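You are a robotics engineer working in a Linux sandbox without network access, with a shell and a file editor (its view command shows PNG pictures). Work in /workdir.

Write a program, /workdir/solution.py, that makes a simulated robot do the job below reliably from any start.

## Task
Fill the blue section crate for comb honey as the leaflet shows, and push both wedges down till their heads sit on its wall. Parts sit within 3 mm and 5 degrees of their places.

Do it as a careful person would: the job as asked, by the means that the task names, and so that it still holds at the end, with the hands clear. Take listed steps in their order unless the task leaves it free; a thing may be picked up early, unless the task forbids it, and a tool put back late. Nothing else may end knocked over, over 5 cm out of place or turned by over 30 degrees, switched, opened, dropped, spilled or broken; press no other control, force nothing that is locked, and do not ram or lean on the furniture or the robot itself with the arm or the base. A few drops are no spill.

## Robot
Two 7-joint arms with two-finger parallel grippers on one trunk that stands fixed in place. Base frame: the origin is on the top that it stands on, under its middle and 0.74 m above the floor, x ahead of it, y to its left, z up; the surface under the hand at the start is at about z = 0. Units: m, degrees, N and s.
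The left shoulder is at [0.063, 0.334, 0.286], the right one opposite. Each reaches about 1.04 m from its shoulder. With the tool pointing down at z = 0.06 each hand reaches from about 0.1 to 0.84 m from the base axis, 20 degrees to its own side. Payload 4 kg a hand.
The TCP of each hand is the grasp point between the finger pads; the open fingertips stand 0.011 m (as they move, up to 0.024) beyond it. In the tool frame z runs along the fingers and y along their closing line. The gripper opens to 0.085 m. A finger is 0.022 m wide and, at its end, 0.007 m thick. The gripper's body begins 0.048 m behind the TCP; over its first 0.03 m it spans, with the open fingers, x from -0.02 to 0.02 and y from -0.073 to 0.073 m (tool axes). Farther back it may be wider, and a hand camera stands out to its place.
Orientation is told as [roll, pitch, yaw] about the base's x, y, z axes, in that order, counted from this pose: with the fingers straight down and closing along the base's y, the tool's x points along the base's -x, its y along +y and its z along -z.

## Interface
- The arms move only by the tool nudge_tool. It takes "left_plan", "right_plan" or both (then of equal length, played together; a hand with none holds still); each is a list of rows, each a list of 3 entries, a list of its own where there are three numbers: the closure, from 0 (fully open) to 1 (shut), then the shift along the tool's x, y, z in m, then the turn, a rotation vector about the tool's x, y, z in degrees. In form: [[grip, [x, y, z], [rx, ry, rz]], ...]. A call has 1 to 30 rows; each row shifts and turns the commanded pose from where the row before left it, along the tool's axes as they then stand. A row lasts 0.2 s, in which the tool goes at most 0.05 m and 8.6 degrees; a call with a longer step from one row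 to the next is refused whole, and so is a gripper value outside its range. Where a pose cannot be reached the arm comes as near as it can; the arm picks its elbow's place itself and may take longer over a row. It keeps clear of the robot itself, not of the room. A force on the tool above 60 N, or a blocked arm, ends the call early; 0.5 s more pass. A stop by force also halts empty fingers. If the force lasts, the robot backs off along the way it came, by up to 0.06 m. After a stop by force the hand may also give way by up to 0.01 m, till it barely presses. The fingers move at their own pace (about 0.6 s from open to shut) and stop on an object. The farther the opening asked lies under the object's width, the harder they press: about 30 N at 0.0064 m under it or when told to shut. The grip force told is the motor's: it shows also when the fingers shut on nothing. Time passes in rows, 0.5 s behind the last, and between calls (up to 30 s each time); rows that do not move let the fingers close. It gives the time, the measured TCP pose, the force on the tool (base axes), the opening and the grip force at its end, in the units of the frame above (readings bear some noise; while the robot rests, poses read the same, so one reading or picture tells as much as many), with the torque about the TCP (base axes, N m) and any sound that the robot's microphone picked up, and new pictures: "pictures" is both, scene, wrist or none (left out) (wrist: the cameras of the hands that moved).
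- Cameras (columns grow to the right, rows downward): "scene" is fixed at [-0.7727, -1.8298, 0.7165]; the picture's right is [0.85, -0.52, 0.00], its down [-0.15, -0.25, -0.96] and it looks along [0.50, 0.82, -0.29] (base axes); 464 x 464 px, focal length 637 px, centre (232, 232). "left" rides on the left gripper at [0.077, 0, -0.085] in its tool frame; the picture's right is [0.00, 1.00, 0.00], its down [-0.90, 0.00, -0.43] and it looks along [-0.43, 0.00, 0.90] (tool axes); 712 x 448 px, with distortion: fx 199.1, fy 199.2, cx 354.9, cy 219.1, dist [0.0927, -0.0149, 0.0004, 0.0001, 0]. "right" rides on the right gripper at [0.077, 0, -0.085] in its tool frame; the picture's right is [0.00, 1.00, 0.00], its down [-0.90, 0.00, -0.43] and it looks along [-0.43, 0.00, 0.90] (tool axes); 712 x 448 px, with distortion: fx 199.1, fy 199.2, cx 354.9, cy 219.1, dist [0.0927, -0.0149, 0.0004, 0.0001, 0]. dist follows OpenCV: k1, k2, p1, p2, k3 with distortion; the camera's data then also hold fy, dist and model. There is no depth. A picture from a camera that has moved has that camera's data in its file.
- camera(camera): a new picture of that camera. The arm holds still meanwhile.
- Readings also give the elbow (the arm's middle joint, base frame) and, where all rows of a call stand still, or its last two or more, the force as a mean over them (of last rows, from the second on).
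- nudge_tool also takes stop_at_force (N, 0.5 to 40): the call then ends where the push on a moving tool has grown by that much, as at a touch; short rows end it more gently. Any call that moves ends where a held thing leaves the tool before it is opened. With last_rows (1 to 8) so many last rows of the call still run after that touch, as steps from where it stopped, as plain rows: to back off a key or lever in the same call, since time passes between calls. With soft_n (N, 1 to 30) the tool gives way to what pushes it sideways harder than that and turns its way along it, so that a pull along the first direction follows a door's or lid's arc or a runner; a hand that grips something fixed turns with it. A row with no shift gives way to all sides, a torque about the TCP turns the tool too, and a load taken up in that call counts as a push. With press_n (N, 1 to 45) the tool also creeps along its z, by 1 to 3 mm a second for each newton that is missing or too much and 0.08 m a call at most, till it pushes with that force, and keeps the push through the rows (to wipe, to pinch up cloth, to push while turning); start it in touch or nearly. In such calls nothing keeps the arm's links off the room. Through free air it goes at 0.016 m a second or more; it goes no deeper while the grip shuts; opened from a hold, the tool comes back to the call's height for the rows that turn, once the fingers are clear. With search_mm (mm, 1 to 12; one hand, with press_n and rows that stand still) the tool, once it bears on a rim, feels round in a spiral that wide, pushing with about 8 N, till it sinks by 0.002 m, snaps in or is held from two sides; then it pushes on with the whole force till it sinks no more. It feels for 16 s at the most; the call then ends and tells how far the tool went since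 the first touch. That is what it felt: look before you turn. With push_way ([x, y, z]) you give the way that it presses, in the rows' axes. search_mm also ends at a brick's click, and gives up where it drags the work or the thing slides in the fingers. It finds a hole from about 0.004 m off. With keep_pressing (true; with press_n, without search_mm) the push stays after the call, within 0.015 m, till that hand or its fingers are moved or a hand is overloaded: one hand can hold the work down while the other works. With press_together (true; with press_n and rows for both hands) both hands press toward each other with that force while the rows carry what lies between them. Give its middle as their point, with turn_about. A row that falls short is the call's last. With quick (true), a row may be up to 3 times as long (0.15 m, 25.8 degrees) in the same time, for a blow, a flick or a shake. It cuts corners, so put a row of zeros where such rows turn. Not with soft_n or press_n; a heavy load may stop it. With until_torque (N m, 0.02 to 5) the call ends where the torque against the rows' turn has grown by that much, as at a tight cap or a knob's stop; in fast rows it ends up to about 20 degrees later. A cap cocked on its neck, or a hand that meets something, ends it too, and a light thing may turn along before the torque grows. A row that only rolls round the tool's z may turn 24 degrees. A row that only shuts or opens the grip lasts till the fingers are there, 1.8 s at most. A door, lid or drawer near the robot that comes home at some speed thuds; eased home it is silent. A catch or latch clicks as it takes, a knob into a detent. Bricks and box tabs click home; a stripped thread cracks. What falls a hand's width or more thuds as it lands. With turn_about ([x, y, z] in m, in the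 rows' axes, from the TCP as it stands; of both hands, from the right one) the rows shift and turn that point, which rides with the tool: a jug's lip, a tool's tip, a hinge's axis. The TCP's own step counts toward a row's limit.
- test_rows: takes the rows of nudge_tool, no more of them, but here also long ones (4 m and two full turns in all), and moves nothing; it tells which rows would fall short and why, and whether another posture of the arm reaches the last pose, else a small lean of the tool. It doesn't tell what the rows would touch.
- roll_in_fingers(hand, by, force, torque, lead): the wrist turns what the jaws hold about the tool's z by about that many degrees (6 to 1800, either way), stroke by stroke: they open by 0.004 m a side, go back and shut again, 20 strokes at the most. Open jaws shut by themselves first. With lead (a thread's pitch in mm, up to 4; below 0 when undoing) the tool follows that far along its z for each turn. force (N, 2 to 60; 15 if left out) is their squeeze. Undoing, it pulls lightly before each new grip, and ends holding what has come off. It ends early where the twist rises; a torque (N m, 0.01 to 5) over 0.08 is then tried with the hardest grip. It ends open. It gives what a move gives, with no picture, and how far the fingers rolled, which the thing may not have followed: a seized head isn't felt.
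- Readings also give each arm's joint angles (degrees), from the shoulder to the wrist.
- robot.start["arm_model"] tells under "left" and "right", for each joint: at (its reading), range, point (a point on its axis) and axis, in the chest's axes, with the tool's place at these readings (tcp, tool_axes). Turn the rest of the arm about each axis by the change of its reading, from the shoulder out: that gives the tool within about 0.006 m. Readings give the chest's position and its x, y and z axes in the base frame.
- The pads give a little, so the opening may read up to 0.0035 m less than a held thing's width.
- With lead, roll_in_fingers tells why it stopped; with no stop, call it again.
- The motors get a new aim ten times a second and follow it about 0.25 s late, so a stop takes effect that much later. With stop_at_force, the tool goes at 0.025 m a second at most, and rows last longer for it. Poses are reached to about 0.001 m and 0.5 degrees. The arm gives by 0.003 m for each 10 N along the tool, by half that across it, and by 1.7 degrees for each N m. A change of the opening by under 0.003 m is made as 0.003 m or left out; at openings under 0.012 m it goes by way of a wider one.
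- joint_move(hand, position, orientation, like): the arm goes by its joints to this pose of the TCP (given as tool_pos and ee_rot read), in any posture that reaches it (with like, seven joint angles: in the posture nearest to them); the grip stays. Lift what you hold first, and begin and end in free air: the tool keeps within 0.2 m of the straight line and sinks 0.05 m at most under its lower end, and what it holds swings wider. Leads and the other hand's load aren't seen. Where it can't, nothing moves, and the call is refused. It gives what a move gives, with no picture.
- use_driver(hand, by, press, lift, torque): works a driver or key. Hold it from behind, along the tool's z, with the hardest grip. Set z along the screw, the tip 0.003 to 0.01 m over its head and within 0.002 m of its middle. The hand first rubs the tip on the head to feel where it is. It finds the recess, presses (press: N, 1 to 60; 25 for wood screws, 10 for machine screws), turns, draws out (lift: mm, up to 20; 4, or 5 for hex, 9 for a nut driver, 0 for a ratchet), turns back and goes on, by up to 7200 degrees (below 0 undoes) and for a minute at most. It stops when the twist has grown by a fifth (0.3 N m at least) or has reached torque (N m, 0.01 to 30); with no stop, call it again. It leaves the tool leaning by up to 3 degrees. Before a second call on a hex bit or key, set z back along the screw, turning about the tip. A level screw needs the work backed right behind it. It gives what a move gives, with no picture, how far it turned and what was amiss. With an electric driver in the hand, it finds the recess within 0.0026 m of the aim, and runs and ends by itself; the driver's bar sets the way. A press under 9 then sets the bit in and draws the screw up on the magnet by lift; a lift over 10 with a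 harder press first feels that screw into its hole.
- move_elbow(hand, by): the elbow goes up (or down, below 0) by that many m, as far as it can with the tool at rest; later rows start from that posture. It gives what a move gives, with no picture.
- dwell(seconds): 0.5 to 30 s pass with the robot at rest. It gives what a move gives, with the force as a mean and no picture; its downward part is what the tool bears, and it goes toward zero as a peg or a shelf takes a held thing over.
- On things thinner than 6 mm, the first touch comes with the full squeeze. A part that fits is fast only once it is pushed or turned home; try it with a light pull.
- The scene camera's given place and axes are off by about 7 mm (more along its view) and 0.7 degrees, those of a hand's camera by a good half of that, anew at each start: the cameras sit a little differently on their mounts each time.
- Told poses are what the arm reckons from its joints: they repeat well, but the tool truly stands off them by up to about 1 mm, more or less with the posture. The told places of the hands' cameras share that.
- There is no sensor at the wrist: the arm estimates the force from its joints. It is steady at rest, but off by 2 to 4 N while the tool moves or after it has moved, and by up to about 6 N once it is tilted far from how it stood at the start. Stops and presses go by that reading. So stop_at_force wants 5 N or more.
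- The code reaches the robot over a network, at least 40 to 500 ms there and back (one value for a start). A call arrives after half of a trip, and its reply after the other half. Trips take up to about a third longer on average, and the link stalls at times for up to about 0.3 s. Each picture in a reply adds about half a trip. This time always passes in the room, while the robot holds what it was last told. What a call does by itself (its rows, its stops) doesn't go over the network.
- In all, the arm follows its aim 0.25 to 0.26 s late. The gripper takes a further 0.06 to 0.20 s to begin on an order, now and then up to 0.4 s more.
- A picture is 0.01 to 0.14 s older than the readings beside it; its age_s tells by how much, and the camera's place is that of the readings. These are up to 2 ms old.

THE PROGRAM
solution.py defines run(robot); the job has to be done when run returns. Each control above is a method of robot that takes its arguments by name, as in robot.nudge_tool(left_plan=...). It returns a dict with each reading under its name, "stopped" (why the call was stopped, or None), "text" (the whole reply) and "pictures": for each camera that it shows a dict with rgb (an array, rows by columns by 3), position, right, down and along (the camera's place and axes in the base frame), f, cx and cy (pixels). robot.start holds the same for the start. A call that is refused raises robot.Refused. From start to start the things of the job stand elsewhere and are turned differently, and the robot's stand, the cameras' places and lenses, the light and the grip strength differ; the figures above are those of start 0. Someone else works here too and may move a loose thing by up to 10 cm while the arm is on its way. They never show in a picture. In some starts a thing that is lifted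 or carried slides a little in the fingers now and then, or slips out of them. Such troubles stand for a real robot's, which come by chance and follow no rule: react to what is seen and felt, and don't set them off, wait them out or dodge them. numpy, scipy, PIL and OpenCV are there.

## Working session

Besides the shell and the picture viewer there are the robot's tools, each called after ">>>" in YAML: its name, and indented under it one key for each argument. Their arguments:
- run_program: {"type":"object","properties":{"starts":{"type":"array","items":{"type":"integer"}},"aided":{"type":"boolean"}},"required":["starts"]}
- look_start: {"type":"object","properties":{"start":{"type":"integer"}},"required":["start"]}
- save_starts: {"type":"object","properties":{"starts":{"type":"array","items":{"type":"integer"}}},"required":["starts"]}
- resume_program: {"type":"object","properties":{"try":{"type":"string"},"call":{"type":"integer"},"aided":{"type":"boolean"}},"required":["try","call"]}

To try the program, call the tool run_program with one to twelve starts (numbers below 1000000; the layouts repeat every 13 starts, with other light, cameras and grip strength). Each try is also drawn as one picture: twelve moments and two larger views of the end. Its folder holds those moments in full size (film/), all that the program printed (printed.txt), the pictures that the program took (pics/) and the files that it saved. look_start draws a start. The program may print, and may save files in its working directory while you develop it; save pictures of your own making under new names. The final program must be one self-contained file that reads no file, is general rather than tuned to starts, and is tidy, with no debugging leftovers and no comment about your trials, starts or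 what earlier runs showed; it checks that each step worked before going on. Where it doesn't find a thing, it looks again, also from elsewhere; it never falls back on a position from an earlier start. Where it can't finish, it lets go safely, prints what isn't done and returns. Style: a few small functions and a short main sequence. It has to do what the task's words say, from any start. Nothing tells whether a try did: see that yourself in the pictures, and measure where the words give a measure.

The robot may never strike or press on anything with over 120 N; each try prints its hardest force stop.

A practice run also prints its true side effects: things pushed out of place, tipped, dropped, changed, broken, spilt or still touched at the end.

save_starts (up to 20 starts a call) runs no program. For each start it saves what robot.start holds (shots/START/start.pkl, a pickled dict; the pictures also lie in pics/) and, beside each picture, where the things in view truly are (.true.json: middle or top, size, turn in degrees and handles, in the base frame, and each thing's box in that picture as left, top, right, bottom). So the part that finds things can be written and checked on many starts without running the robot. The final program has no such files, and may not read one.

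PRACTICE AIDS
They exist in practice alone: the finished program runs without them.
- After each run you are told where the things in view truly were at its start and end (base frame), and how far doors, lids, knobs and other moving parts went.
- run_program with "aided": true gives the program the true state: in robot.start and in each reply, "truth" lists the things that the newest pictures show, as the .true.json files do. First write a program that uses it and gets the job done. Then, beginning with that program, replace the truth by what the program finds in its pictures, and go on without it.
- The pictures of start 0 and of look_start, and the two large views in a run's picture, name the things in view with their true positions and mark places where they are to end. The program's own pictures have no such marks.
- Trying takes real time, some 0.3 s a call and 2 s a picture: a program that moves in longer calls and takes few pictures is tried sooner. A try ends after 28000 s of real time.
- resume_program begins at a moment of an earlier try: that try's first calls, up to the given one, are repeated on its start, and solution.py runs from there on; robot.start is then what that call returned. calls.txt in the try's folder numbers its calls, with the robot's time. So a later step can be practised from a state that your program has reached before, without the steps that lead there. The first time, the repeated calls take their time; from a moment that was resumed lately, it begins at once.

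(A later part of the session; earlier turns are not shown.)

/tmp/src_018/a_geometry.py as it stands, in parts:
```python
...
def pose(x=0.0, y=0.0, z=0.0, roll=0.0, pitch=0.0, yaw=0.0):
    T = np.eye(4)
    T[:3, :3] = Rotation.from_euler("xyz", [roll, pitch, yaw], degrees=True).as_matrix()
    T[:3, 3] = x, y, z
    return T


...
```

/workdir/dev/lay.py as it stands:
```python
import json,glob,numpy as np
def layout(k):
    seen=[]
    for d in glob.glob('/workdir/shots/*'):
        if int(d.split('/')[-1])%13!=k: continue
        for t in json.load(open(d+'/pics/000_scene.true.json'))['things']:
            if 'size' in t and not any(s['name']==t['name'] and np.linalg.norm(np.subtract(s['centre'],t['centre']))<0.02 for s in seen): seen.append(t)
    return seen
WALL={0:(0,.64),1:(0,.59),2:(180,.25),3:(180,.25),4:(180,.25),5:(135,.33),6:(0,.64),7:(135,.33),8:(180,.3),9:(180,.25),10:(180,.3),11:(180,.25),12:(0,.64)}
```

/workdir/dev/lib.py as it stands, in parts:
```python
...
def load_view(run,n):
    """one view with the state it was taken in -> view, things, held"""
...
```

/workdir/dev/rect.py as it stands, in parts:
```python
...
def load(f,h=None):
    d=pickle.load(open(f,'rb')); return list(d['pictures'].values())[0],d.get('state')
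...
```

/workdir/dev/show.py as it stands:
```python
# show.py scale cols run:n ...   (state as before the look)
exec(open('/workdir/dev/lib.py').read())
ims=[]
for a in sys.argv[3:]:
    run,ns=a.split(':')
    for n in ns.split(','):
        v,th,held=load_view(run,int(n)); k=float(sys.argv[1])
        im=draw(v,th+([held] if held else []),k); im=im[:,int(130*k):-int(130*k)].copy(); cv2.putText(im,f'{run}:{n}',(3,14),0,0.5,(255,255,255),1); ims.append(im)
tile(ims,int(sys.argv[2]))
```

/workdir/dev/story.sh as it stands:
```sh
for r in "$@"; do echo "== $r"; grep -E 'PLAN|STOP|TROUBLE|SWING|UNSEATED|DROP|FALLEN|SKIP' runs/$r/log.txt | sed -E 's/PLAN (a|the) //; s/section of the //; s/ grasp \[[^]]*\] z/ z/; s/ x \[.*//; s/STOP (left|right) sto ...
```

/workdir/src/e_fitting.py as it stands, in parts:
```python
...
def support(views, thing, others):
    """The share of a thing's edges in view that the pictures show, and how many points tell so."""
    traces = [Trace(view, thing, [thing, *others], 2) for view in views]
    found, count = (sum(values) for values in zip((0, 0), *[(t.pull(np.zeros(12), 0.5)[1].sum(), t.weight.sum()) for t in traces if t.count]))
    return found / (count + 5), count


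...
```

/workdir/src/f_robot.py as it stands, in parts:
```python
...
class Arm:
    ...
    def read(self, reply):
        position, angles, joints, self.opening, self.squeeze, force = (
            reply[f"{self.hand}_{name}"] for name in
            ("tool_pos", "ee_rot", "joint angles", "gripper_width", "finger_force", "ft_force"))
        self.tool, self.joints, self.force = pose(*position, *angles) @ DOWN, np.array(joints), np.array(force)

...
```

View /workdir/runs/019_start4/film.png

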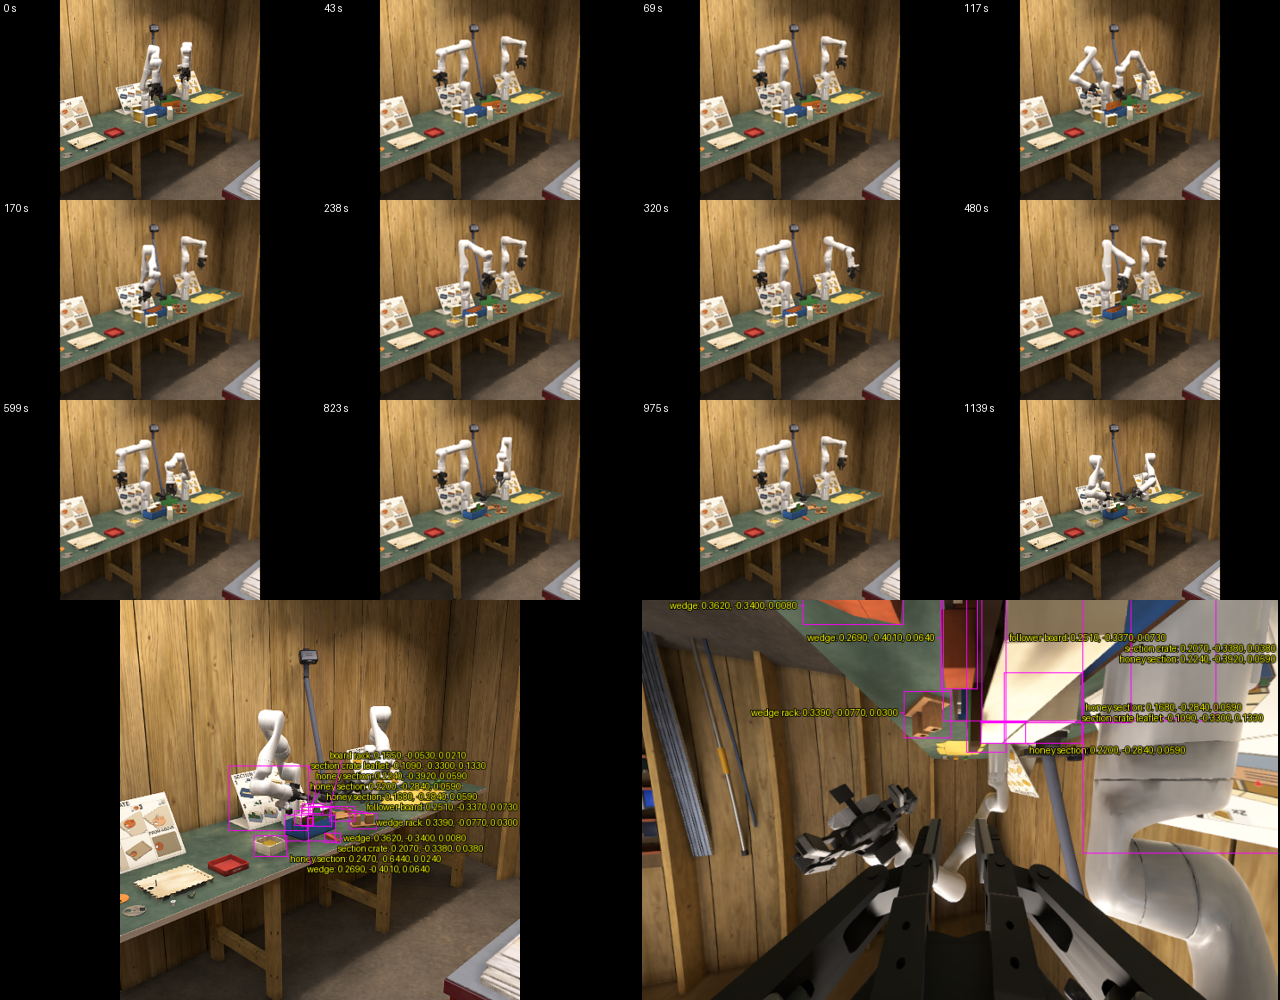

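```bash
cd /workdir && sed -n '470,575p' runs/019_start4/log.txt | grep -v '  v[0-9]' | cut -c1-200; cat > /tmp/tr.py <<'E'
import pickle,sys,glob
run=sys.argv[1]; name=sys.argv[2]
for f in sorted(glob.glob(f'/workdir/runs/{run}/v*.pkl'))[int(sys.argv[3]):int(sys.argv[4])]:
    d=pickle.load(open(f,'rb'))
    print(f[-8:-4],d['name'],round(d['t']),[t.get('centre') or t.get('middle') for t in (d['truth'] or []) if t['name']==name])
E
python /tmp/tr.py 019_start4 wedge 140 180
```

```text
[898]   misfit 0.8: -0.3 0.2 0.1 0.4 -0.2 -0.0
[901]   feel True off -0.3 0.1 -0.1 -0.0 -0.1 -0.4 F [-1.1 -2.6  0.8]
[902]   misfit 1.3: -0.1 1.0 0.6 0.0 -0.0 0.7
[904]   grip 29.0 -> 28.8 0.2N
[906]   feel True off -0.3 0.1 -0.5 -0.1 -0.0 0.0 F [-1.9 -0.7  0.8]
[908] SEATED wedge 0.1 1.2 -0.9 0.0 0.1 0.0
[908] PLAN a stop [ 0.486 -0.129  0.009] w24 right effort 2.4 part [ 0.353 -0.254  0.011] grasp [ 0.    -0.022  0.018] z [-0.     0.985  0.174] x [ 0.     0.174 -0.985] real 1362 cpu 139 MB 480
[931]   travel left [-90.  -1.  -0. 102.  -0.  80.   0.] off [14. -0. 14.  0.  0. -0. -0.]
[932]   grip 35.0 -> 34.8 0.0N
[936]   travel right [ 13.  18.  -0. 121.  -3.  50. -14.] off [-2.  0. -2. -0.  1.  0. -1.]
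[941]   feel True off 0.2 -0.1 -0.8 -0.1 0.3 0.0 F [-2.1  0.4  0.3]
[944]   feel True off -0.2 0.3 0.5 0.2 0.0 -0.0 F [-3.6 -0.8  1. ]
[945]   grip 16.0 -> 24.0 28.2N
[949]   feel True off 0.3 0.6 0.6 -0.0 0.1 -0.0 F [-1.4  0.5 -1. ]
[956]   travel right [61. 34.  2. 91.  3. 64. 20.] off [-1.  0. -2. -0.  1.  0. -1.]
[956] DROP wedge [0.296 0.021 0.123]
[958]   TEXT heard: thud
[959] TROUBLE the wedge slipped out
[960]   feel True off 0.3 0.2 0.0 0.0 -0.0 0.0 F [-1.7 -3.3  0.9]
[965]   feel True off -0.7 0.3 0.7 -0.0 0.1 0.0 F [-2.1 -0.2  0.6]
[965] STOCK
[975]   travel right [-90.  -1.  -0. 102.  -0.  80.  -0.] off [12. -1. 12.  1.  0. -0. -0.]
[986]   travel left [ 90.   8.  -0. 107.   0.  45.   0.] off [-1. -0. -1. -0.  0.  0. -0.]
[997]   travel left [-90.  -1.  -0. 102.  -0.  80.   0.] off [11. -0. 11.  0.  0.  0. -0.]
[998]   travel right [-90.   1.  -0. 111.   0.  68.  -0.] off [12. -0. 13.  0. -0. -0.  0.]
[1001]   travel right [-60.   1.   0. 111.  -0.  68.  -0.] off [-1.  0. -1. -0.  0.  0. -0.]
[1005]   travel right [-30.  -1.  -0. 103.  -0.  78.  -0.] off [-15.   0. -14.  -0.  -0.   0.   1.]
[1009]   travel right [ -0.  -1.  -0. 103.  -0.  78.  -0.] off [-29.   1. -28.  -1.  -0.  -0.   1.]
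[1013]   travel right [ 30.  -1.   0. 103.   0.  78.  -0.] off [-43.   1. -42.  -1.   0.  -0.   1.]
[1018]   travel right [ 60.   1.  -0. 111.   0.  68.  -0.] off [-10.   0. -11.  -0.   0.   0.  -1.]
[1028]   travel right [-90.  -1.  -0. 102.  -0.  80.  -0.] off [17. -1. 17.  1.  1. -0. -0.]
[1037]   travel left [ 30.   1.   0. 111.  -0.  68.   0.] off [-19.   1. -19.  -0.   1.  -0.  -1.]
[1041]   travel left [ 60. -13.  -0. 126.   0.  47.   0.] off [-3.  0. -2. -0. -1.  0.  1.]
[1050]   travel left [-90.  -1.  -0. 102.  -0.  80.   0.] off [20. -1. 19.  1.  1. -0. -1.]
[1056]   travel right [ 30. -13.  -0. 126.  -0.  47.   0.] off [-2.  0. -1. -0. -0.  0.  1.]
[1060]   travel right [60. 21. -0. 86.  0. 73. -0.] off [-1.  0. -2. -0.  1. -0. -1.]
[1070]   travel right [-90.  -1.  -0. 102.  -0.  80.  -0.] off [21. -1. 21.  1.  1.  0. -0.]
[1070] FALLEN wedge v164 [0.278 0.044 0.013] up [-1.    -0.005 -0.005] low 0.0010
[1070]   stock: crate [ 0.207 -0.338  0.001] 92 | wedge rack [ 0.339 -0.078  0.001] 58 | board rack [ 0.155 -0.053 -0.   ] 71 | wedge [0.272 0.084 0.013] 148 TILT 90
[1070] PLAN a wedge [-0.065 -0.06   0.023] w20 right effort 18.0 part [0.272 0.084 0.013] grasp [-0.022  0.     0.082] z [ 0.94   0.    -0.342] x [-0.342  0.    -0.94 ] real 1551 cpu 146 MB 486
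[1076]   grip 31.0 -> 30.7 0.0N
[1082]   travel right [ 39.  21.  -0. 127. -41.  27.  95.] off [-1.  0. -1. -0.  1. -0. -1.]
[1088]   feel True off 1.4 -0.5 1.1 -0.0 -0.1 -0.2 F [-1.  -0.1  1.6]
[1091]   feel True off -0.7 0.2 -0.2 -0.1 -0.1 -0.2 F [-1.7  0.1  1.5]
[1092]   grip 12.0 -> 19.9 28.6N
[1095]   feel True off 0.5 -0.0 0.5 -0.1 -0.0 0.0 F [-2.6  1.8  0.1]
[1110]   travel right [-60.  44.  -0. 107. -26.  95. -13.] off [ 0. -0.  1.  0. -0.  0.  0.]
[1111]   grip 85.0 -> 85.2 0.1N
[1118]   travel left [ 44.  50.  -0.  82. -87.  52. -22.] off [ 1. -0.  2.  0. -1.  1.  0.]
[1119]   misfit 0.8: -0.1 0.2 -0.0 -0.0 -0.4 -0.0
[1121]   feel True off 0.5 0.2 -0.6 0.2 -0.0 -0.4 F [-4.  -0.1  1. ]
[1122]   misfit 1.4: -1.1 -0.1 -0.3 -0.4 -0.1 0.3
[1126]   feel True off -0.2 0.6 0.7 0.3 0.1 0.2 F [-1.8  0.3  0.3]
[1127]   misfit 1.1: 0.6 0.7 -0.2 0.4 0.3 0.2
[1130]   feel True off -0.6 -0.3 -0.3 -0.2 0.0 -0.1 F [-4.2 -0.1  0.8]
v140 left 890 [[0.267, -0.27, 0.163], [0.312, -0.252, 0.01]]
v141 right 890 [[0.267, -0.27, 0.163], [0.312, -0.252, 0.01]]
v142 left 893 [[0.268, -0.271, 0.163], [0.312, -0.252, 0.01]]
v143 right 893 [[0.268, -0.271, 0.163], [0.312, -0.252, 0.01]]
v144 left 898 [[0.261, -0.271, 0.124], [0.312, -0.252, 0.01]]
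v145 right 898 [[0.261, -0.271, 0.124], [0.312, -0.252, 0.01]]
v146 left 902 [[0.264, -0.271, 0.095], [0.313, -0.251, 0.01]]
v147 right 902 [[0.264, -0.271, 0.095], [0.313, -0.251, 0.01]]
v148 left 908 [[0.264, -0.271, 0.064], [0.313, -0.251, 0.01]]
v149 right 908 [[0.264, -0.271, 0.064], [0.313, -0.251, 0.01]]
v150 right 937 [[0.264, -0.271, 0.064], [0.313, -0.251, 0.01]]
v151 right 942 [[0.264, -0.271, 0.064], [0.313, -0.251, 0.01]]
v152 left 966 [[0.362, -0.34, 0.008], [0.278, 0.044, 0.012]]
v153 right 976 [[0.362, -0.34, 0.008], [0.278, 0.044, 0.012]]
v154 left 987 [[0.362, -0.34, 0.008], [0.278, 0.044, 0.012]]
v155 right 1000 [[0.362, -0.34, 0.008], [0.278, 0.044, 0.012]]
v156 right 1002 [[0.362, -0.34, 0.008], [0.278, 0.044, 0.012]]
v157 right 1006 [[0.362, -0.34, 0.008], [0.278, 0.044, 0.012]]
v158 right 1010 [[0.362, -0.34, 0.008], [0.278, 0.044, 0.012]]
v159 right 1014 [[0.362, -0.34, 0.008], [0.278, 0.044, 0.012]]
v160 right 1020 [[0.362, -0.34, 0.008], [0.278, 0.044, 0.012]]
v161 left 1038 [[0.362, -0.34, 0.008], [0.278, 0.044, 0.012]]
v162 left 1042 [[0.362, -0.34, 0.008], [0.278, 0.044, 0.012]]
v163 right 1058 [[0.362, -0.34, 0.008], [0.278, 0.044, 0.012]]
v164 right 1061 [[0.362, -0.34, 0.008], [0.278, 0.044, 0.012]]
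v165 right 1083 [[0.362, -0.34, 0.008], [0.278, 0.044, 0.012]]
v166 right 1089 [[0.362, -0.34, 0.008], [0.278, 0.044, 0.012]]
v167 right 1119 [[0.362, -0.34, 0.008], [0.273, -0.401, 0.161]]
v168 left 1119 [[0.362, -0.34, 0.008], [0.273, -0.401, 0.161]]
v169 right 1122 [[0.362, -0.34, 0.008], [0.273, -0.401, 0.161]]
v170 left 1122 [[0.362, -0.34, 0.008], [0.273, -0.401, 0.161]]
v171 right 1127 [[0.362, -0.34, 0.008], [0.266, -0.4, 0.122]]
v172 left 1127 [[0.362, -0.34, 0.008], [0.266, -0.4, 0.122]]
v173 right 1131 [[0.362, -0.34, 0.008], [0.269, -0.401, 0.094]]
v174 left 1131 [[0.362, -0.34, 0.008], [0.269, -0.401, 0.094]]
v175 right 1139 [[0.362, -0.34, 0.008], [0.269, -0.401, 0.064]]
v176 left 1139 [[0.362, -0.34, 0.008], [0.269, -0.401, 0.064]]
```

```bash
cd /workdir && cat dev/t_start.py; ls runs | tr '\n' ' '; cat dev/ed.py; cat dev/t_fall3.py | head -50
```

```text
# parking and survey from every saved start; checks the way against the true things and the best known bench
exec(open('/workdir/dev/lib.py').read()); exec(open('/workdir/dev/fake.py').read())
import time,os
from multiprocessing import Pool
cv2.setNumThreads(1)
def one(s):
    st=pickle.load(open(f'/workdir/shots/{s}/start.pkl','rb')); t0=time.time(); cell=Cell(Fake(st),leaflet_steps())
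    true=Bench(*pickle.load(open(sorted(glob.glob(f'/workdir/dev/bench{s%13}_*'))[-1 if s%13!=4 else 0],'rb'))); tt=true_things(s); worst=[9,9]; db=inv(true.frame)@cell.bench.frame
    for arm in cell.arms.values():
        def sw(j,arm=arm,old=arm.swing):
            L=joint_line([arm.joints,j],3); room=Room(true,tt,cell.arms[other(arm.hand)].joints)
            worst[:]=np.minimum(worst,(room.robot_gap(arm.hand,L,arm.points()).min(),room.thing_gap(links(arm.hand,L)[2],arm.points()).min())); Arm.swing(arm,j)
        arm.swing=sw
    try:
        [a.rise(0.3) for a in cell.arms.values()]; park_both(cell); c=[t for t in tt if t.kind=='crate'][0].pose[:2,3]; n=len(cell.survey(c,0.48,7)); r='ok'
    except Trouble as e: r=str(e)
    return s%13,f"{s%13}/{s} {r} bench {db[0,3]*100:.0f},{np.degrees(db[1,0]):.0f} gaps {worst[0]*1000:.0f} {worst[1]*1000:.0f} {time.time()-t0:.0f}s"
with Pool(2) as p: print(' | '.join(l for _,l in sorted(p.map(one,[int(d) for d in os.listdir('/workdir/shots')]))))
002_start1 003_start12 005_start5 006_start5 007_start3 009_start0 009_start1 009_start2 009_start5 010_start10 010_start11 010_start12 010_start20 010_start3 010_start4 010_start6 010_start8 010_start9 011_start2 011_start5 011_start9 012_start12 012_start2 012_start5 012_start9 013_start0 013_start1 013_start12 013_start2 013_start5 013_start9 014_start13 014_start14 014_start15 014_start16 014_start17 014_start18 014_start19 014_start21 014_start22 014_start23 014_start24 014_start33 016_start0 016_start12 016_start14 016_start17 016_start18 016_start19 016_start21 016_start22 016_start25 016_start29 016_start33 016_start40 017_start10 017_start11 017_start13 017_start2 017_start4 017_start5 017_start6 017_start8 017_start9 018_start0 018_start11 018_start2 018_start4 018_start5 018_start6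 018_start8 018_start9 019_start1 019_start10 019_start11 019_start12 019_start20 019_start3 019_start4 019_start5 019_start9 def sub(p,*pairs):
    p='/workdir/'+p; s=open(p).read()
    for a,b in pairs:
        assert a in s,(p,a)
        s=s.replace(a,b)
    open(p,'w').write(s)
def cut(p,a,b,new):
    """replace from marker a up to marker b (None: the end)"""
    p='/workdir/'+p; s=open(p).read(); i=s.index(a); j=len(s) if b is None else s.index(b,i+1)
    open(p,'w').write(s[:i]+new+s[j:])
exec(open('/workdir/dev/t_fall.py').read()); exec(open('/workdir/dev/fake.py').read())
import os
cv2.setNumThreads(1)
k=int(sys.argv[1]); F=f'/workdir/dev/fallen{k}.pkl'
if not os.path.exists(F):
    out=[]
    for run,kind,ns,mid,views,th,bench,new,alltrue in islice(cases(),k,None,2):
        t=find_fallen(views,kind,Room(bench,th,None),mid[:2])
        d=t and min(norm(t.middle-x['centre']) for x in alltrue)*1000
        if not t or d>4: print('miss',run,kind,ns[0],d); continue
        chart(bench,views+[load_view(run,n)[0] for n in range(5,12)][:0],th+[t]); bench.stations,bench.feet=views[0].d['bench'][1:]
        out.append((run,kind,ns[0],t.pose,[(x.kind,x.pose,[(c.kind,c.pose) for c in x.contents]) for x in th],(bench.frame,bench.stations,bench.feet,bench.bare.astype(np.float32))))
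    pickle.dump(out,open(F,'wb'))
def setup(run,kind,n,T,th,b):
    st=pickle.load(open(f'/workdir/shots/{start_of(run)%13}/start.pkl','rb')); cell=Cell(Fake(st),leaflet_steps()); cell.bench=Bench(*b)
    park_both(cell); part=Thing(kind,T); cell.things=[Thing(t[0],t[1],tuple(Thing(*c) for c in t[2])) for t in th]
    for t in cell.things:
        if t.kind==kind: t.kind,t.contents='open pads',(Thing(kind,np.eye(4)),)
    cell.things.append(part)
    first=[p.kind for p in cell.places].index(kind)
    for i,p in enumerate(cell.places): p.part=i<first or any(c.kind==p.kind and norm((c.pose-p.pose)[:3,3])<0.02 for c in cell.crate.contents) or None
    return cell,part
def show(p): 
    a,b=p.part.pose@p.grasp.pose,p.place.pose@p.flip@p.grasp.pose
    return f"{'STOP z%.0f'%(p.place.pose[2,3]*1000) if isinstance(p.place,Stop) else 'in'} {p.hand[0]} e{p.effort:.0f} w{p.grasp.width*1000:.0f} lean {np.degrees(np.arccos(-a[2,2].clip(-1,1))):.0f}>{np.degrees(np.arccos(-b[2,2].clip(-1,1))):.0f}"
if sys.argv[0].endswith('t_fall3.py'):
  for case in pickle.load(open(F,'rb')):
    if len(sys.argv)>2 and f'{case[0][9:]}:{case[2]}' not in sys.argv[2:] and case[1] not in sys.argv[2:]: continue
    cell,part=setup(*case); t0=time.time(); out=[]
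    try:
        for _ in range(4):
            p=plan_next(cell)
            if not p.hand:
                cell.tries.append(p); _ts=take_stock; take_stock=lambda c:None; b=p.part.middle; drag(cell,p.part); out.append(f'drag {(p.part.middle-b)[:2]*100}'); continue
            out.append(show(p)); arm=cell.arms[p.hand]
            cell.park(cell.arms[other(p.hand)]); arm.grip(p.grasp.width+GAPE); cell.travel(arm,p.over_part)
            cell.things.remove(p.part); arm.empty=0; arm.load=Thing(p.part.kind,inv(p.grasp.pose)); cell.travel(arm,p.over_place); arm.load=None
            if not isinstance(p.place,Stop): break
            cell.things.append(Thing(p.part.kind,cell.crate.pose@p.place.pose@p.flip).top_up())
    except Trouble as e: out.append('** '+str(e))
    print(case[0][9:],case[1][:3],case[2],f"z{part.middle[2]*1000:.0f} t{np.degrees(np.arccos(part.pose[2,2].clip(-1,1))):.0f} d{cell.bench.depth(part.middle):.2f}",' | '.join(out),f'{time.time()-t0:.0f}s',flush=True)
```

```bash
cd /workdir && cat > /tmp/sup.py <<'E'
exec(open('/workdir/dev/lib.py').read())
cv2.setNumThreads(1)
from collections import defaultdict
S=defaultdict(list)
for run in sorted(glob.glob('/workdir/runs/01[46789]_*')):
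    run=run.split('/')[-1]
    ds=[pickle.load(open(f,'rb')) for f in sorted(glob.glob(f'/workdir/runs/{run}/v*.pkl'))[:22]]
    k=next((i for i,d in enumerate(ds) if len(d['things'])>8),None)
    if k is None: continue
    v,th,_=load_view(run,k); views=[]
    cams={}
    for i in range(k):
        if ds[i]['name']=='scene': continue
        v=load_view(run,i)[0]; n=v.name; cams.setdefault(n,v.camera).mount=ds[k]['arms'][n]['mount']; v.camera=cams[n]; views.append(v)
    for t in th:
        S[t.kind].append((round(support(views,t,[o for o in th if o is not t])[0],2),run))
for k,v in S.items(): v.sort(); print(k,len(v),v[:5],'median',v[len(v)//2][0])
views=[load_view('019_start4',n)[0] for n in range(30,39)]; th=load_view('019_start4',39)[1]
for t in th: print(t.kind,t.pose[:3,3],support(views,t,[o for o in th if o is not t]))
E
OMP_NUM_THREADS=1 python /tmp/sup.py
```

```text
crate 46 [(np.float64(0.72), '016_start21'), (np.float64(0.73), '014_start24'), (np.float64(0.73), '017_start10'), (np.float64(0.74), '019_start10'), (np.float64(0.76), '016_start0')] median 0.79
section 184 [(np.float64(0.66), '016_start17'), (np.float64(0.67), '014_start24'), (np.float64(0.7), '014_start24'), (np.float64(0.7), '014_start24'), (np.float64(0.7), '014_start24')] median 0.77
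follower 46 [(np.float64(0.71), '016_start33'), (np.float64(0.74), '014_start24'), (np.float64(0.75), '016_start21'), (np.float64(0.75), '016_start40'), (np.float64(0.76), '016_start0')] median 0.79
separator 45 [(np.float64(0.59), '014_start24'), (np.float64(0.6), '016_start21'), (np.float64(0.6), '017_start10'), (np.float64(0.6), '019_start10'), (np.float64(0.66), '019_start20')] median 0.72
wedge rack 46 [(np.float64(0.69), '016_start33'), (np.float64(0.73), '014_start24'), (np.float64(0.76), '016_start21'), (np.float64(0.76), '019_start12'), (np.float64(0.77), '017_start4')] median 0.79
wedge 92 [(np.float64(0.67), '014_start24'), (np.float64(0.67), '014_start24'), (np.float64(0.69), '016_start33'), (np.float64(0.71), '016_start33'), (np.float64(0.71), '017_start4')] median 0.77
board rack 17 [(np.float64(0.69), '019_start11'), (np.float64(0.7), '018_start11'), (np.float64(0.71), '018_start0'), (np.float64(0.71), '018_start2'), (np.float64(0.72), '019_start10')] median 0.74
crate [ 0.207 -0.338  0.001] (np.float64(0.7756142936415236), np.float64(2358.840254743248))
section [ 0.067 -0.468  0.   ] (np.float64(0.8087879521810664), np.float64(272.25091936913225))
section [ 0.373 -0.551  0.   ] (np.float64(0.7637632369193541), np.float64(1100.50025226409))
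section [ 0.362 -0.285  0.   ] (np.float64(0.7523697201576536), np.float64(1112.2099200632297))
follower [ 0.132 -0.045  0.01 ] (np.float64(0.8267251692277442), np.float64(325.47559676130527))
wedge rack [ 0.339 -0.077  0.   ] (np.float64(0.7682080722905744), np.float64(824.8954999014267))
wedge [ 0.319 -0.106  0.011] (np.float64(0.7242270171876308), np.float64(175.83707436168427))
wedge [ 0.356 -0.046  0.01 ] (np.float64(0.7077411762682813), np.float64(182.46298162428167))
board rack [ 0.156 -0.054  0.   ] (np.float64(0.7743577057796182), np.float64(665.6227146120125))
section [-0.05  -0.502  0.018] (np.float64(0.49188478402732033), np.float64(299.1568740482527))
```

```bash
cd /workdir && grep -E 'PLAN|STOP|stock:|TROUBLE|DROP|FALLEN|SKIP|SEATED' runs/019_start1/log.txt | sed -E 's/ +/ /g; s/real .*//; s/stock: crate [^|]*\|/stock:/; s/wedge rack [^|]*\|//; s/board rack [^|]*//; s/STOP (left|right) stopped[^:]*: (.{22}).*/STOP(\2)/' | cut -c1-250 | head -60
```

```text
[81] stock: section [-0.001 0.095 0.001] 174 | section [0.039 0.225 0. ] 174 | section [0.23 0.27 0. ] 8 | section [0.216 0.392 0. ] 63 | separator [ 0.18 -0.212 0.01 ] 106 | follower [ 0.228 -0.198 0.01 ] 106 |  wedge [ 0.001 -0.212 0.01 ] -112 | we
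[81] PLAN the separator [0. 0.011 0.013] w3 left effort 4.6 part [ 0.18 -0.212 0.01 ] grasp [0.06 0. 0.071] z [ 0. 0. -1.] x [-1. 0. 0.] 
[137] DROP separator [0.166 0.044 0.206]
[140] TROUBLE the separator slipped out
[280] FALLEN separator v26 [0.176 0.087 0.078] up [-0. 1. 0.002] low 0.0762
[280] stock: section [-0.001 0.095 0. ] 174 | section [0.04 0.225 0. ] 174 | section [0.23 0.27 0.001] 8 | section [0.216 0.393 0.001] 64 | follower [ 0.228 -0.198 0.01 ] 106 |  wedge [ 0.001 -0.212 0.01 ] -113 | wedge [ 0.028 -0.147 0.01 ] -112 | | 
[280] PLAN a stop [-0.132 -0.107 0.108] w74 right effort 8.1 part [0.171 0.05 0.078] grasp [0.05 0.012 0.037] z [ 0. -1. -0.] x [ 1. -0. 0.] 
[338] TROUBLE no room for the right arm
[452] stock: section [-0.001 0.095 0.001] 174 | section [0.04 0.224 0.001] 174 | section [0.23 0.27 0. ] 8 | section [ 0.217 0.393 -0. ] 63 | follower [ 0.229 -0.198 0.01 ] 106 |  wedge [ 0.001 -0.212 0.01 ] -113 | wedge [ 0.028 -0.147 0.009] -112 | 
[452] PLAN a stop [-0.132 -0.107 0.109] w74 right effort 8.1 part [0.171 0.051 0.078] grasp [0.05 0.012 0.037] z [ 0. -1. -0.] x [ 1. -0. 0.] 
[510] TROUBLE no room for the right arm
[543] SKIP the separator
[626] stock: section [-0.001 0.095 0. ] 174 | section [0.039 0.225 0. ] 174 | section [ 0.23 0.27 -0. ] 8 | section [ 0.217 0.393 -0. ] 64 | follower [ 0.229 -0.198 0.01 ] 106 |  wedge [ 0.001 -0.212 0.009] -113 | wedge [ 0.028 -0.147 0.009] -112 | |
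[626] PLAN a section of the back row [-0.054 0.037 0.005] w48 left effort 14.6 part [0.039 0.225 0. ] grasp [0.055 0. 0.109] z [-0.643 0. -0.766] x [ 0.766 -0. -0.643] 
[688] DROP section [0.06 0.096 0.199]
[691] TROUBLE the section slipped out
[831] FALLEN section v79 [0.085 0.19 0.057] up [-0.001 0.621 0.784] low -0.0000
[831] stock: section [-0.001 0.095 0. ] 174 | section [0.235 0.281 0. ] 2 | section [0.216 0.393 0. ] 63 | follower [ 0.229 -0.198 0.01 ] 106 |  wedge [ 0.001 -0.212 0.01 ] -113 | wedge [ 0.028 -0.147 0.01 ] -112 | | junk [0.174 0.046 0.078] 179 TILT
[831] PLAN a section of the back row [0.054 0.037 0.005] w48 left effort 9.9 part [0.07 0.219 0.015] grasp [0.025 0. 0.111] z [ 0. 0. -1.] x [-1. 0. 0.] 
[886] TROUBLE lost sight of the section in the hand
[903] TROUBLE no free way for the right arm
[903] TROUBLE no free way for the right arm
[903] TROUBLE no free way for the right arm
[903] TROUBLE no free way for the right arm
[946] STOP(the force on the tool )
[1030] stock: section [-0.001 0.095 0. ] 174 | section [0.236 0.28 0. ] 2 | section [0.216 0.393 0. ] 63 | follower [ 0.228 -0.198 0.01 ] 106 |  wedge [ 0.002 -0.212 0.01 ] -113 | wedge [ 0.028 -0.148 0.01 ] -113 | | junk [0.174 0.046 0.077] 179 TILT
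[1030] PLAN a section of the back row [-0.054 0.037 0.005] w48 left effort 11.9 part [-0.001 0.095 0. ] grasp [0.053 0. 0.11 ] z [-0.5 0. -0.866] x [-0.866 0. 0.5 ] 
[1102] TROUBLE no free way for the right arm
[1102] TROUBLE no free way for the right arm
[1102] TROUBLE no free way for the right arm
[1148] STOP(the force on the tool )
[1164] STOP(the force on the tool )
[1180] STOP(the force on the tool )
[1184] TROUBLE the section doesn't go in
[1331] stock: section [ 0.236 0.28 -0. ] 2 | section [ 0.216 0.392 -0. ] 63 | follower [ 0.229 -0.198 0.01 ] 106 |  wedge [ 0.001 -0.212 0.009] -113 | wedge [ 0.028 -0.147 0.009] -113 | | junk [0.174 0.046 0.077] 179 TILT 90 | section [ 0.091 0.218 -
[1331] PLAN a section of the back row [-0.054 0.037 0.005] w48 left effort 11.8 part [-0.002 0.096 -0. ] grasp [0.053 0. 0.11 ] z [-0.5 0. -0.866] x [-0.866 0. 0.5 ] 
[1405] TROUBLE no free way for the right arm
[1405] TROUBLE no free way for the right arm
[1405] TROUBLE no free way for the right arm
[1451] STOP(the force on the tool )
[1470] STOP(the force on the tool )
[1485] STOP(the force on the tool )
[1490] TROUBLE the section doesn't go in
[1545] SKIP a section of the back row
[1642] stock: section [ 0.236 0.281 -0. ] 2 | section [ 0.216 0.393 -0. ] 64 | follower [ 0.228 -0.198 0.009] 106 |  wedge [ 0.001 -0.212 0.009] -113 | wedge [ 0.028 -0.147 0.009] -113 | | junk [0.175 0.046 0.077] 179 TILT 90 | section [ 0.091 0.218 
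[1642] PLAN a section of the back row [0.054 0.037 0.005] w48 left effort 6.0 part [ 0.216 0.393 -0. ] grasp [0.01 0. 0.11] z [-0.5 0. -0.866] x [ 0.866 -0. -0.5 ] 
[1700] STOP(the force on the tool )
[1716] STOP(the force on the tool )
[1732] STOP(the force on the tool )
[1736] TROUBLE the section doesn't go in
[1874] stock: section [ 0.236 0.281 -0.001] 2 | follower [ 0.229 -0.198 0.01 ] 106 |  wedge [ 0.002 -0.212 0.009] -113 | wedge [ 0.028 -0.147 0.01 ] -113 | | junk [0.175 0.046 0.077] 179 TILT 90 | section [ 0.09 0.218 -0. ] 19 | junk [-0.003 0.097 -0
[1874] PLAN a section of the back row [0.054 0.037 0.005] w48 left effort 6.0 part [0.215 0.394 0. ] grasp [0.01 0. 0.11] z [-0.5 0. -0.866] x [ 0.866 -0. -0.5 ] 
[1934] STOP(the force on the tool )
[1950] STOP(the force on the tool )
[1966] STOP(the force on the tool )
[1970] TROUBLE the section doesn't go in
[2027] SKIP a section of the back row
```

```bash
cd /workdir && awk -F'[][]' '$2>=831 && $2<=890' runs/019_start1/log.txt | cut -c1-170 | awk 'NR<42' ; OMP_NUM_THREADS=1 python dev/show.py 1.2 2 019_start1:81,82,83,84
```

```text
[831]   travel right [-90.  -1.  -0. 102.  -0.  80.  -0.] off [ 8. -0.  8.  0.  0.  0.  0.]
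[831] FALLEN section v79 [0.085 0.19  0.057] up [-0.001  0.621  0.784] low -0.0000
[831]   stock: crate [0.162 0.058 0.001] -90 | section [-0.001  0.095  0.   ] 174 | section [0.235 0.281 0.   ] 2 | section [0.216 0.393 0.   ] 63 | follower [ 0.229 -0.1
[831] PLAN a section of the back row [0.054 0.037 0.005] w48 left effort 9.9 part [0.07  0.219 0.015] grasp [0.025 0.    0.111] z [ 0.  0. -1.] x [-1.  0.  0.] real 1158 
[846]   grip 59.0 -> 59.1 0.0N
[856]   travel left [ 65.  22.   0. 113.  -2.  83.  88.] off [ 0.  0.  1. -0. -0.  0.  0.]
[857]   v80 sec 0.83 moved 0.3 -0.6 -0.1 -0.0 -0.1 -0.0
[857]   v80 sec 0.83 moved 0.4 -0.5 0.1 -0.0 -0.1 -0.0
[861]   feel True off -0.3 1.0 -0.4 -0.2 -0.1 0.1 F [-2.5 -0.3  1.2]
[862]   v81 sec 0.77 moved -0.1 0.1 -0.2 -0.0 -0.0 0.0
[862]   v81 sec 0.77 moved -0.1 0.2 -0.2 -0.0 -0.0 0.0
[865]   feel True off 0.9 -0.4 0.4 0.2 -0.0 0.2 F [-0.9 -0.5 -0.7]
[866]   grip 40.0 -> 47.9 32.3N
[870]   feel True off 0.1 -0.4 -0.1 -0.1 -0.0 0.0 F [-1.9  0.4 -3.3]
[878]   travel left [ 64.   8.  -0. 112.  -0.  60.  26.] off [ 1.  0.  2. -0. -0.  0.  1.]
[879]   grip 85.0 -> 84.8 0.0N
[885]   travel right [  1.  34.   0. 109. -32.  92.  -0.] off [-0.  0. -0.  0.  0. -0.  0.]
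[886]   v82+ cra 0.78 moved -0.3 0.2 0.4 -0.0 0.0 -0.1
[886]   v82+ cra 0.78 moved -0.3 0.2 0.3 -0.0 -0.0 -0.1
[886]   v82+ sec 0.35 at 49.3 39.1 125.0 0.6 0.1 -0.6 moved 0.6 0.4 0.4 -0.7 0.2 -0.4 | cra 0.77 
[886]   v82+ sec 0.28 at 48.6 39.4 123.4 -0.0 1.0 -0.1 moved 2.0 0.1 -0.7 -0.0 -0.6 -0.0 | cra 0.78 
[886]   v82+ sec 0.46 at 32.0 40.5 117.4 -0.2 9.1 -0.2 moved 18.3 -0.4 -7.3 0.2 -8.8 -0.0 | cra 0.78 
[886]   v82+ sec 0.46 at 31.9 40.6 117.4 -0.2 9.2 -0.2 moved 18.4 -0.4 -4.3 0.1 -8.9 -0.1 | cra 0.78 
[886]   v82+ sec 0.46 at 32.5 40.6 117.2 -0.2 8.8 -0.1 moved 17.9 -0.4 2.4 0.1 -8.5 -0.0 | cra 0.78 
[886]   v82+ sec 0.36 at 48.9 39.0 125.4 0.6 0.3 -0.5 moved 15.0 0.4 1.8 -0.7 -7.9 -0.4 | cra 0.77 
[886]   v82+ sec 0.36 at 63.1 39.4 106.7 -0.3 -7.2 -0.1 moved 2.5 0.0 -11.0 0.2 -0.4 0.0 | cra 0.78 
[886]   v82+ sec 0.47 at 28.5 40.3 116.4 -0.2 11.1 -0.2 moved 7.6 -0.3 -3.4 0.2 -2.8 -0.1 | cra 0.78 
[886]   v82+ sec 0.48 at 28.5 40.3 116.4 -0.2 11.1 -0.2 moved 8.6 -0.3 3.5 0.1 -2.8 -0.1 | cra 0.78 
[886]   v82+ sec 0.25 at 76.5 39.1 123.5 0.2 -16.6 -0.2 moved 2.5 0.4 -7.9 -0.2 0.9 -0.2 | cra 0.77 
[886]   v82+ sec 0.24 at 75.0 39.8 118.0 -0.0 -13.2 -0.1 moved 3.6 -0.0 -5.9 -0.0 -2.5 -0.1 | cra 0.77 
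[886]   v82+ sec 0.45 at 25.3 40.6 118.1 -0.2 13.1 -0.0 moved -3.1 -0.4 0.3 0.2 3.2 0.1 | cra 0.78 
[886]   v82+ sec 0.45 at 24.6 40.9 118.1 -0.1 13.5 0.1 moved -0.5 -0.5 6.8 0.0 2.8 0.2 | cra 0.78 
[886]   v82+ sec 0.23 at 95.0 40.1 140.8 -0.4 -27.5 0.2 moved -3.1 -0.3 -1.5 0.2 1.8 0.3 | cra 0.76 
[886]   v82+ sec 0.24 at 89.7 37.9 131.8 0.4 -24.8 -0.3 moved 2.9 0.9 -1.5 -0.5 -0.9 -0.4 | cra 0.76 
[886]   v82+ sec 0.46 at 19.4 40.5 119.1 -0.2 16.9 0.4 moved -13.9 -0.4 4.9 0.2 9.4 0.5 | cra 0.77 
[886]   v82+ sec 0.46 at 19.6 40.8 117.9 -0.2 16.6 0.5 moved -11.6 -0.5 10.1 0.2 9.7 0.5 | cra 0.77 
[886]   v82+ sec 0.23 at 109.1 39.3 155.8 0.2 -38.1 0.1 moved -1.8 0.1 -1.6 -0.3 0.4 -0.0 | cra 0.75 
[886]   v82+ sec 0.26 at 109.1 39.1 151.3 0.0 -39.6 -0.0 moved -2.9 0.2 -0.2 -0.1 1.9 0.0 | cra 0.74 
[886]   v82+ sec 0.36 at 7.5 40.3 118.4 -0.6 25.5 0.2 moved -23.3 -0.4 7.1 0.6 12.9 0.1 | cra 0.75 
[886]   v82+ sec 0.36 at 10.8 40.8 117.9 -0.5 22.6 0.5 moved -22.1 -0.6 14.1 0.6 15.7 0.4 | cra 0.75 
[886] TROUBLE lost sight of the section in the handTraceback (most recent call last):
  File "/workdir/dev/show.py", line 8, in <module>
    im=draw(v,th+([held] if held else []),k); im=im[:,int(130*k):-int(130*k)].copy(); cv2.putText(im,f'{run}:{n}',(3,14),0,0.5,(255,255,255),1); ims.append(im)
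  File "<string>", line 26, in draw
  File "/workdir/src/e_fitting.py", line 42, in __init__
    shown = in_sight(view, apply(thing.pose, points), things) & ~grazed
            ~~~~~~~~^^^^^^^^^^^^^^^^^^^^^^^^^^^^^^^^^^^^^^^^^
  File "/workdir/src/e_fitting.py", line 27, in in_sight
    for shape, T in [(thing.shape, thing.pose) for thing in things] + view.other_hands:
                      ^^^^^^^^^^^
  File "/workdir/src/b_parts.py", line 55, in shape
    return shape_with(self.kind, self.contents) if self.contents else SHAPES[self.kind]
           ~~~~~~~~~~^^^^^^^^^^^^^^^^^^^^^^^^^^
  File "/workdir/src/b_parts.py", line 43, in shape_with
    return Solid(np.vstack([SHAPES[kind].corners] + [apply(part.pose, part.shape.corners) for part in contents]))
                            ~~~~~~^^^^^^
KeyError: 'junk'
```

View /tmp/m.png

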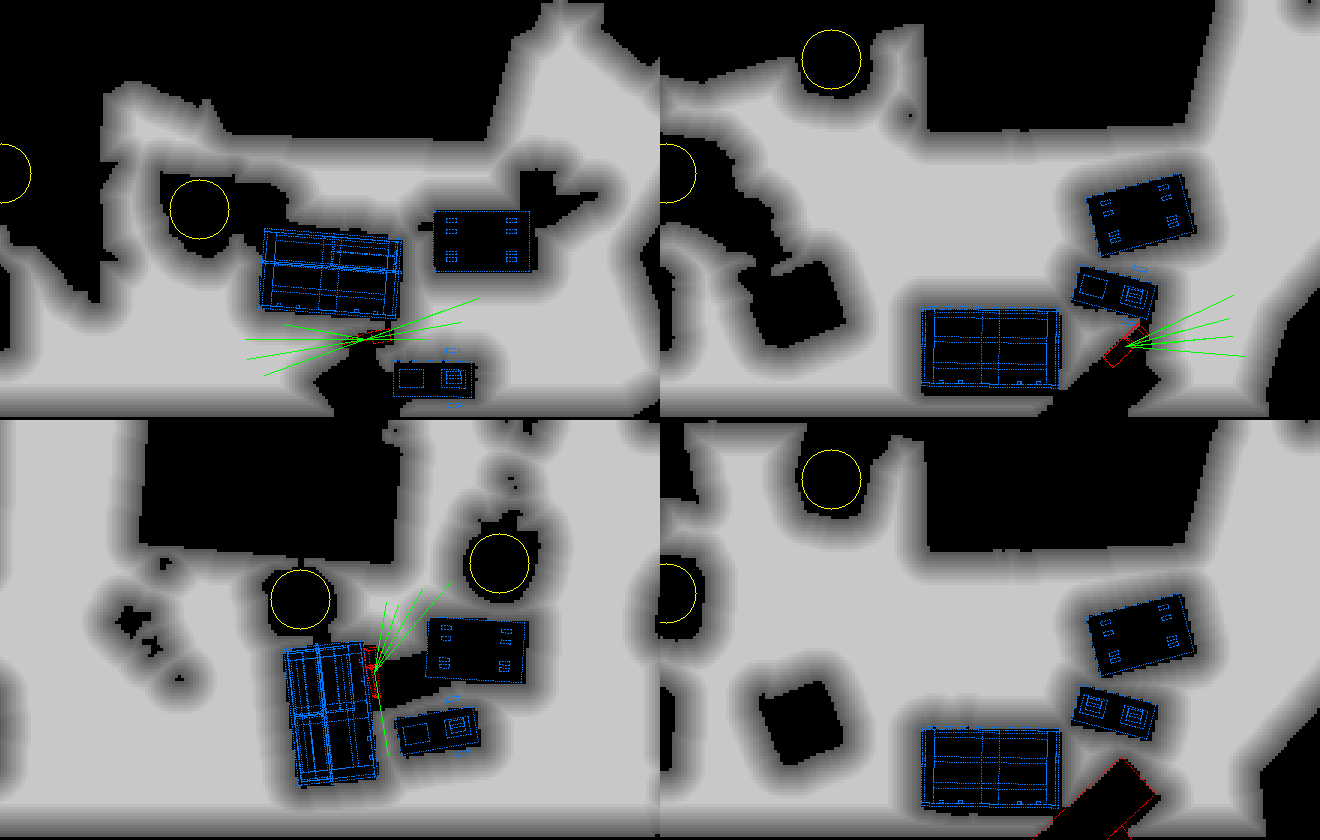

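```bash
cd /workdir && echo "SHAPES['junk']=Solid([block((-1,1),(-1,1),(0,1))])" >> dev/lib.py; OMP_NUM_THREADS=1 python dev/show.py 1.3 2 019_start1:82,83; python /tmp/tr.py 019_start1 'honey section' 80 86
```

```text
v080 left 857 [[0.217, 0.392, 0.054], [0.085, 0.189, 0.057], [0.236, 0.28, 0.054], [-0.001, 0.095, 0.054]]
v081 left 862 [[0.217, 0.392, 0.054], [0.085, 0.189, 0.057], [0.236, 0.28, 0.054], [-0.001, 0.095, 0.054]]
v082 left 886 [[0.217, 0.392, 0.054], [0.21, 0.018, 0.172], [0.236, 0.28, 0.054], [-0.001, 0.095, 0.054]]
v083 right 886 [[0.217, 0.392, 0.054], [0.21, 0.018, 0.172], [0.236, 0.28, 0.054], [-0.001, 0.095, 0.054]]
v084 left 934 [[0.217, 0.392, 0.054], [0.102, 0.179, 0.151], [0.236, 0.28, 0.054], [-0.001, 0.095, 0.054]]
v085 left 939 [[0.217, 0.392, 0.054], [0.094, 0.191, 0.106], [0.236, 0.28, 0.054], [-0.001, 0.095, 0.054]]
```

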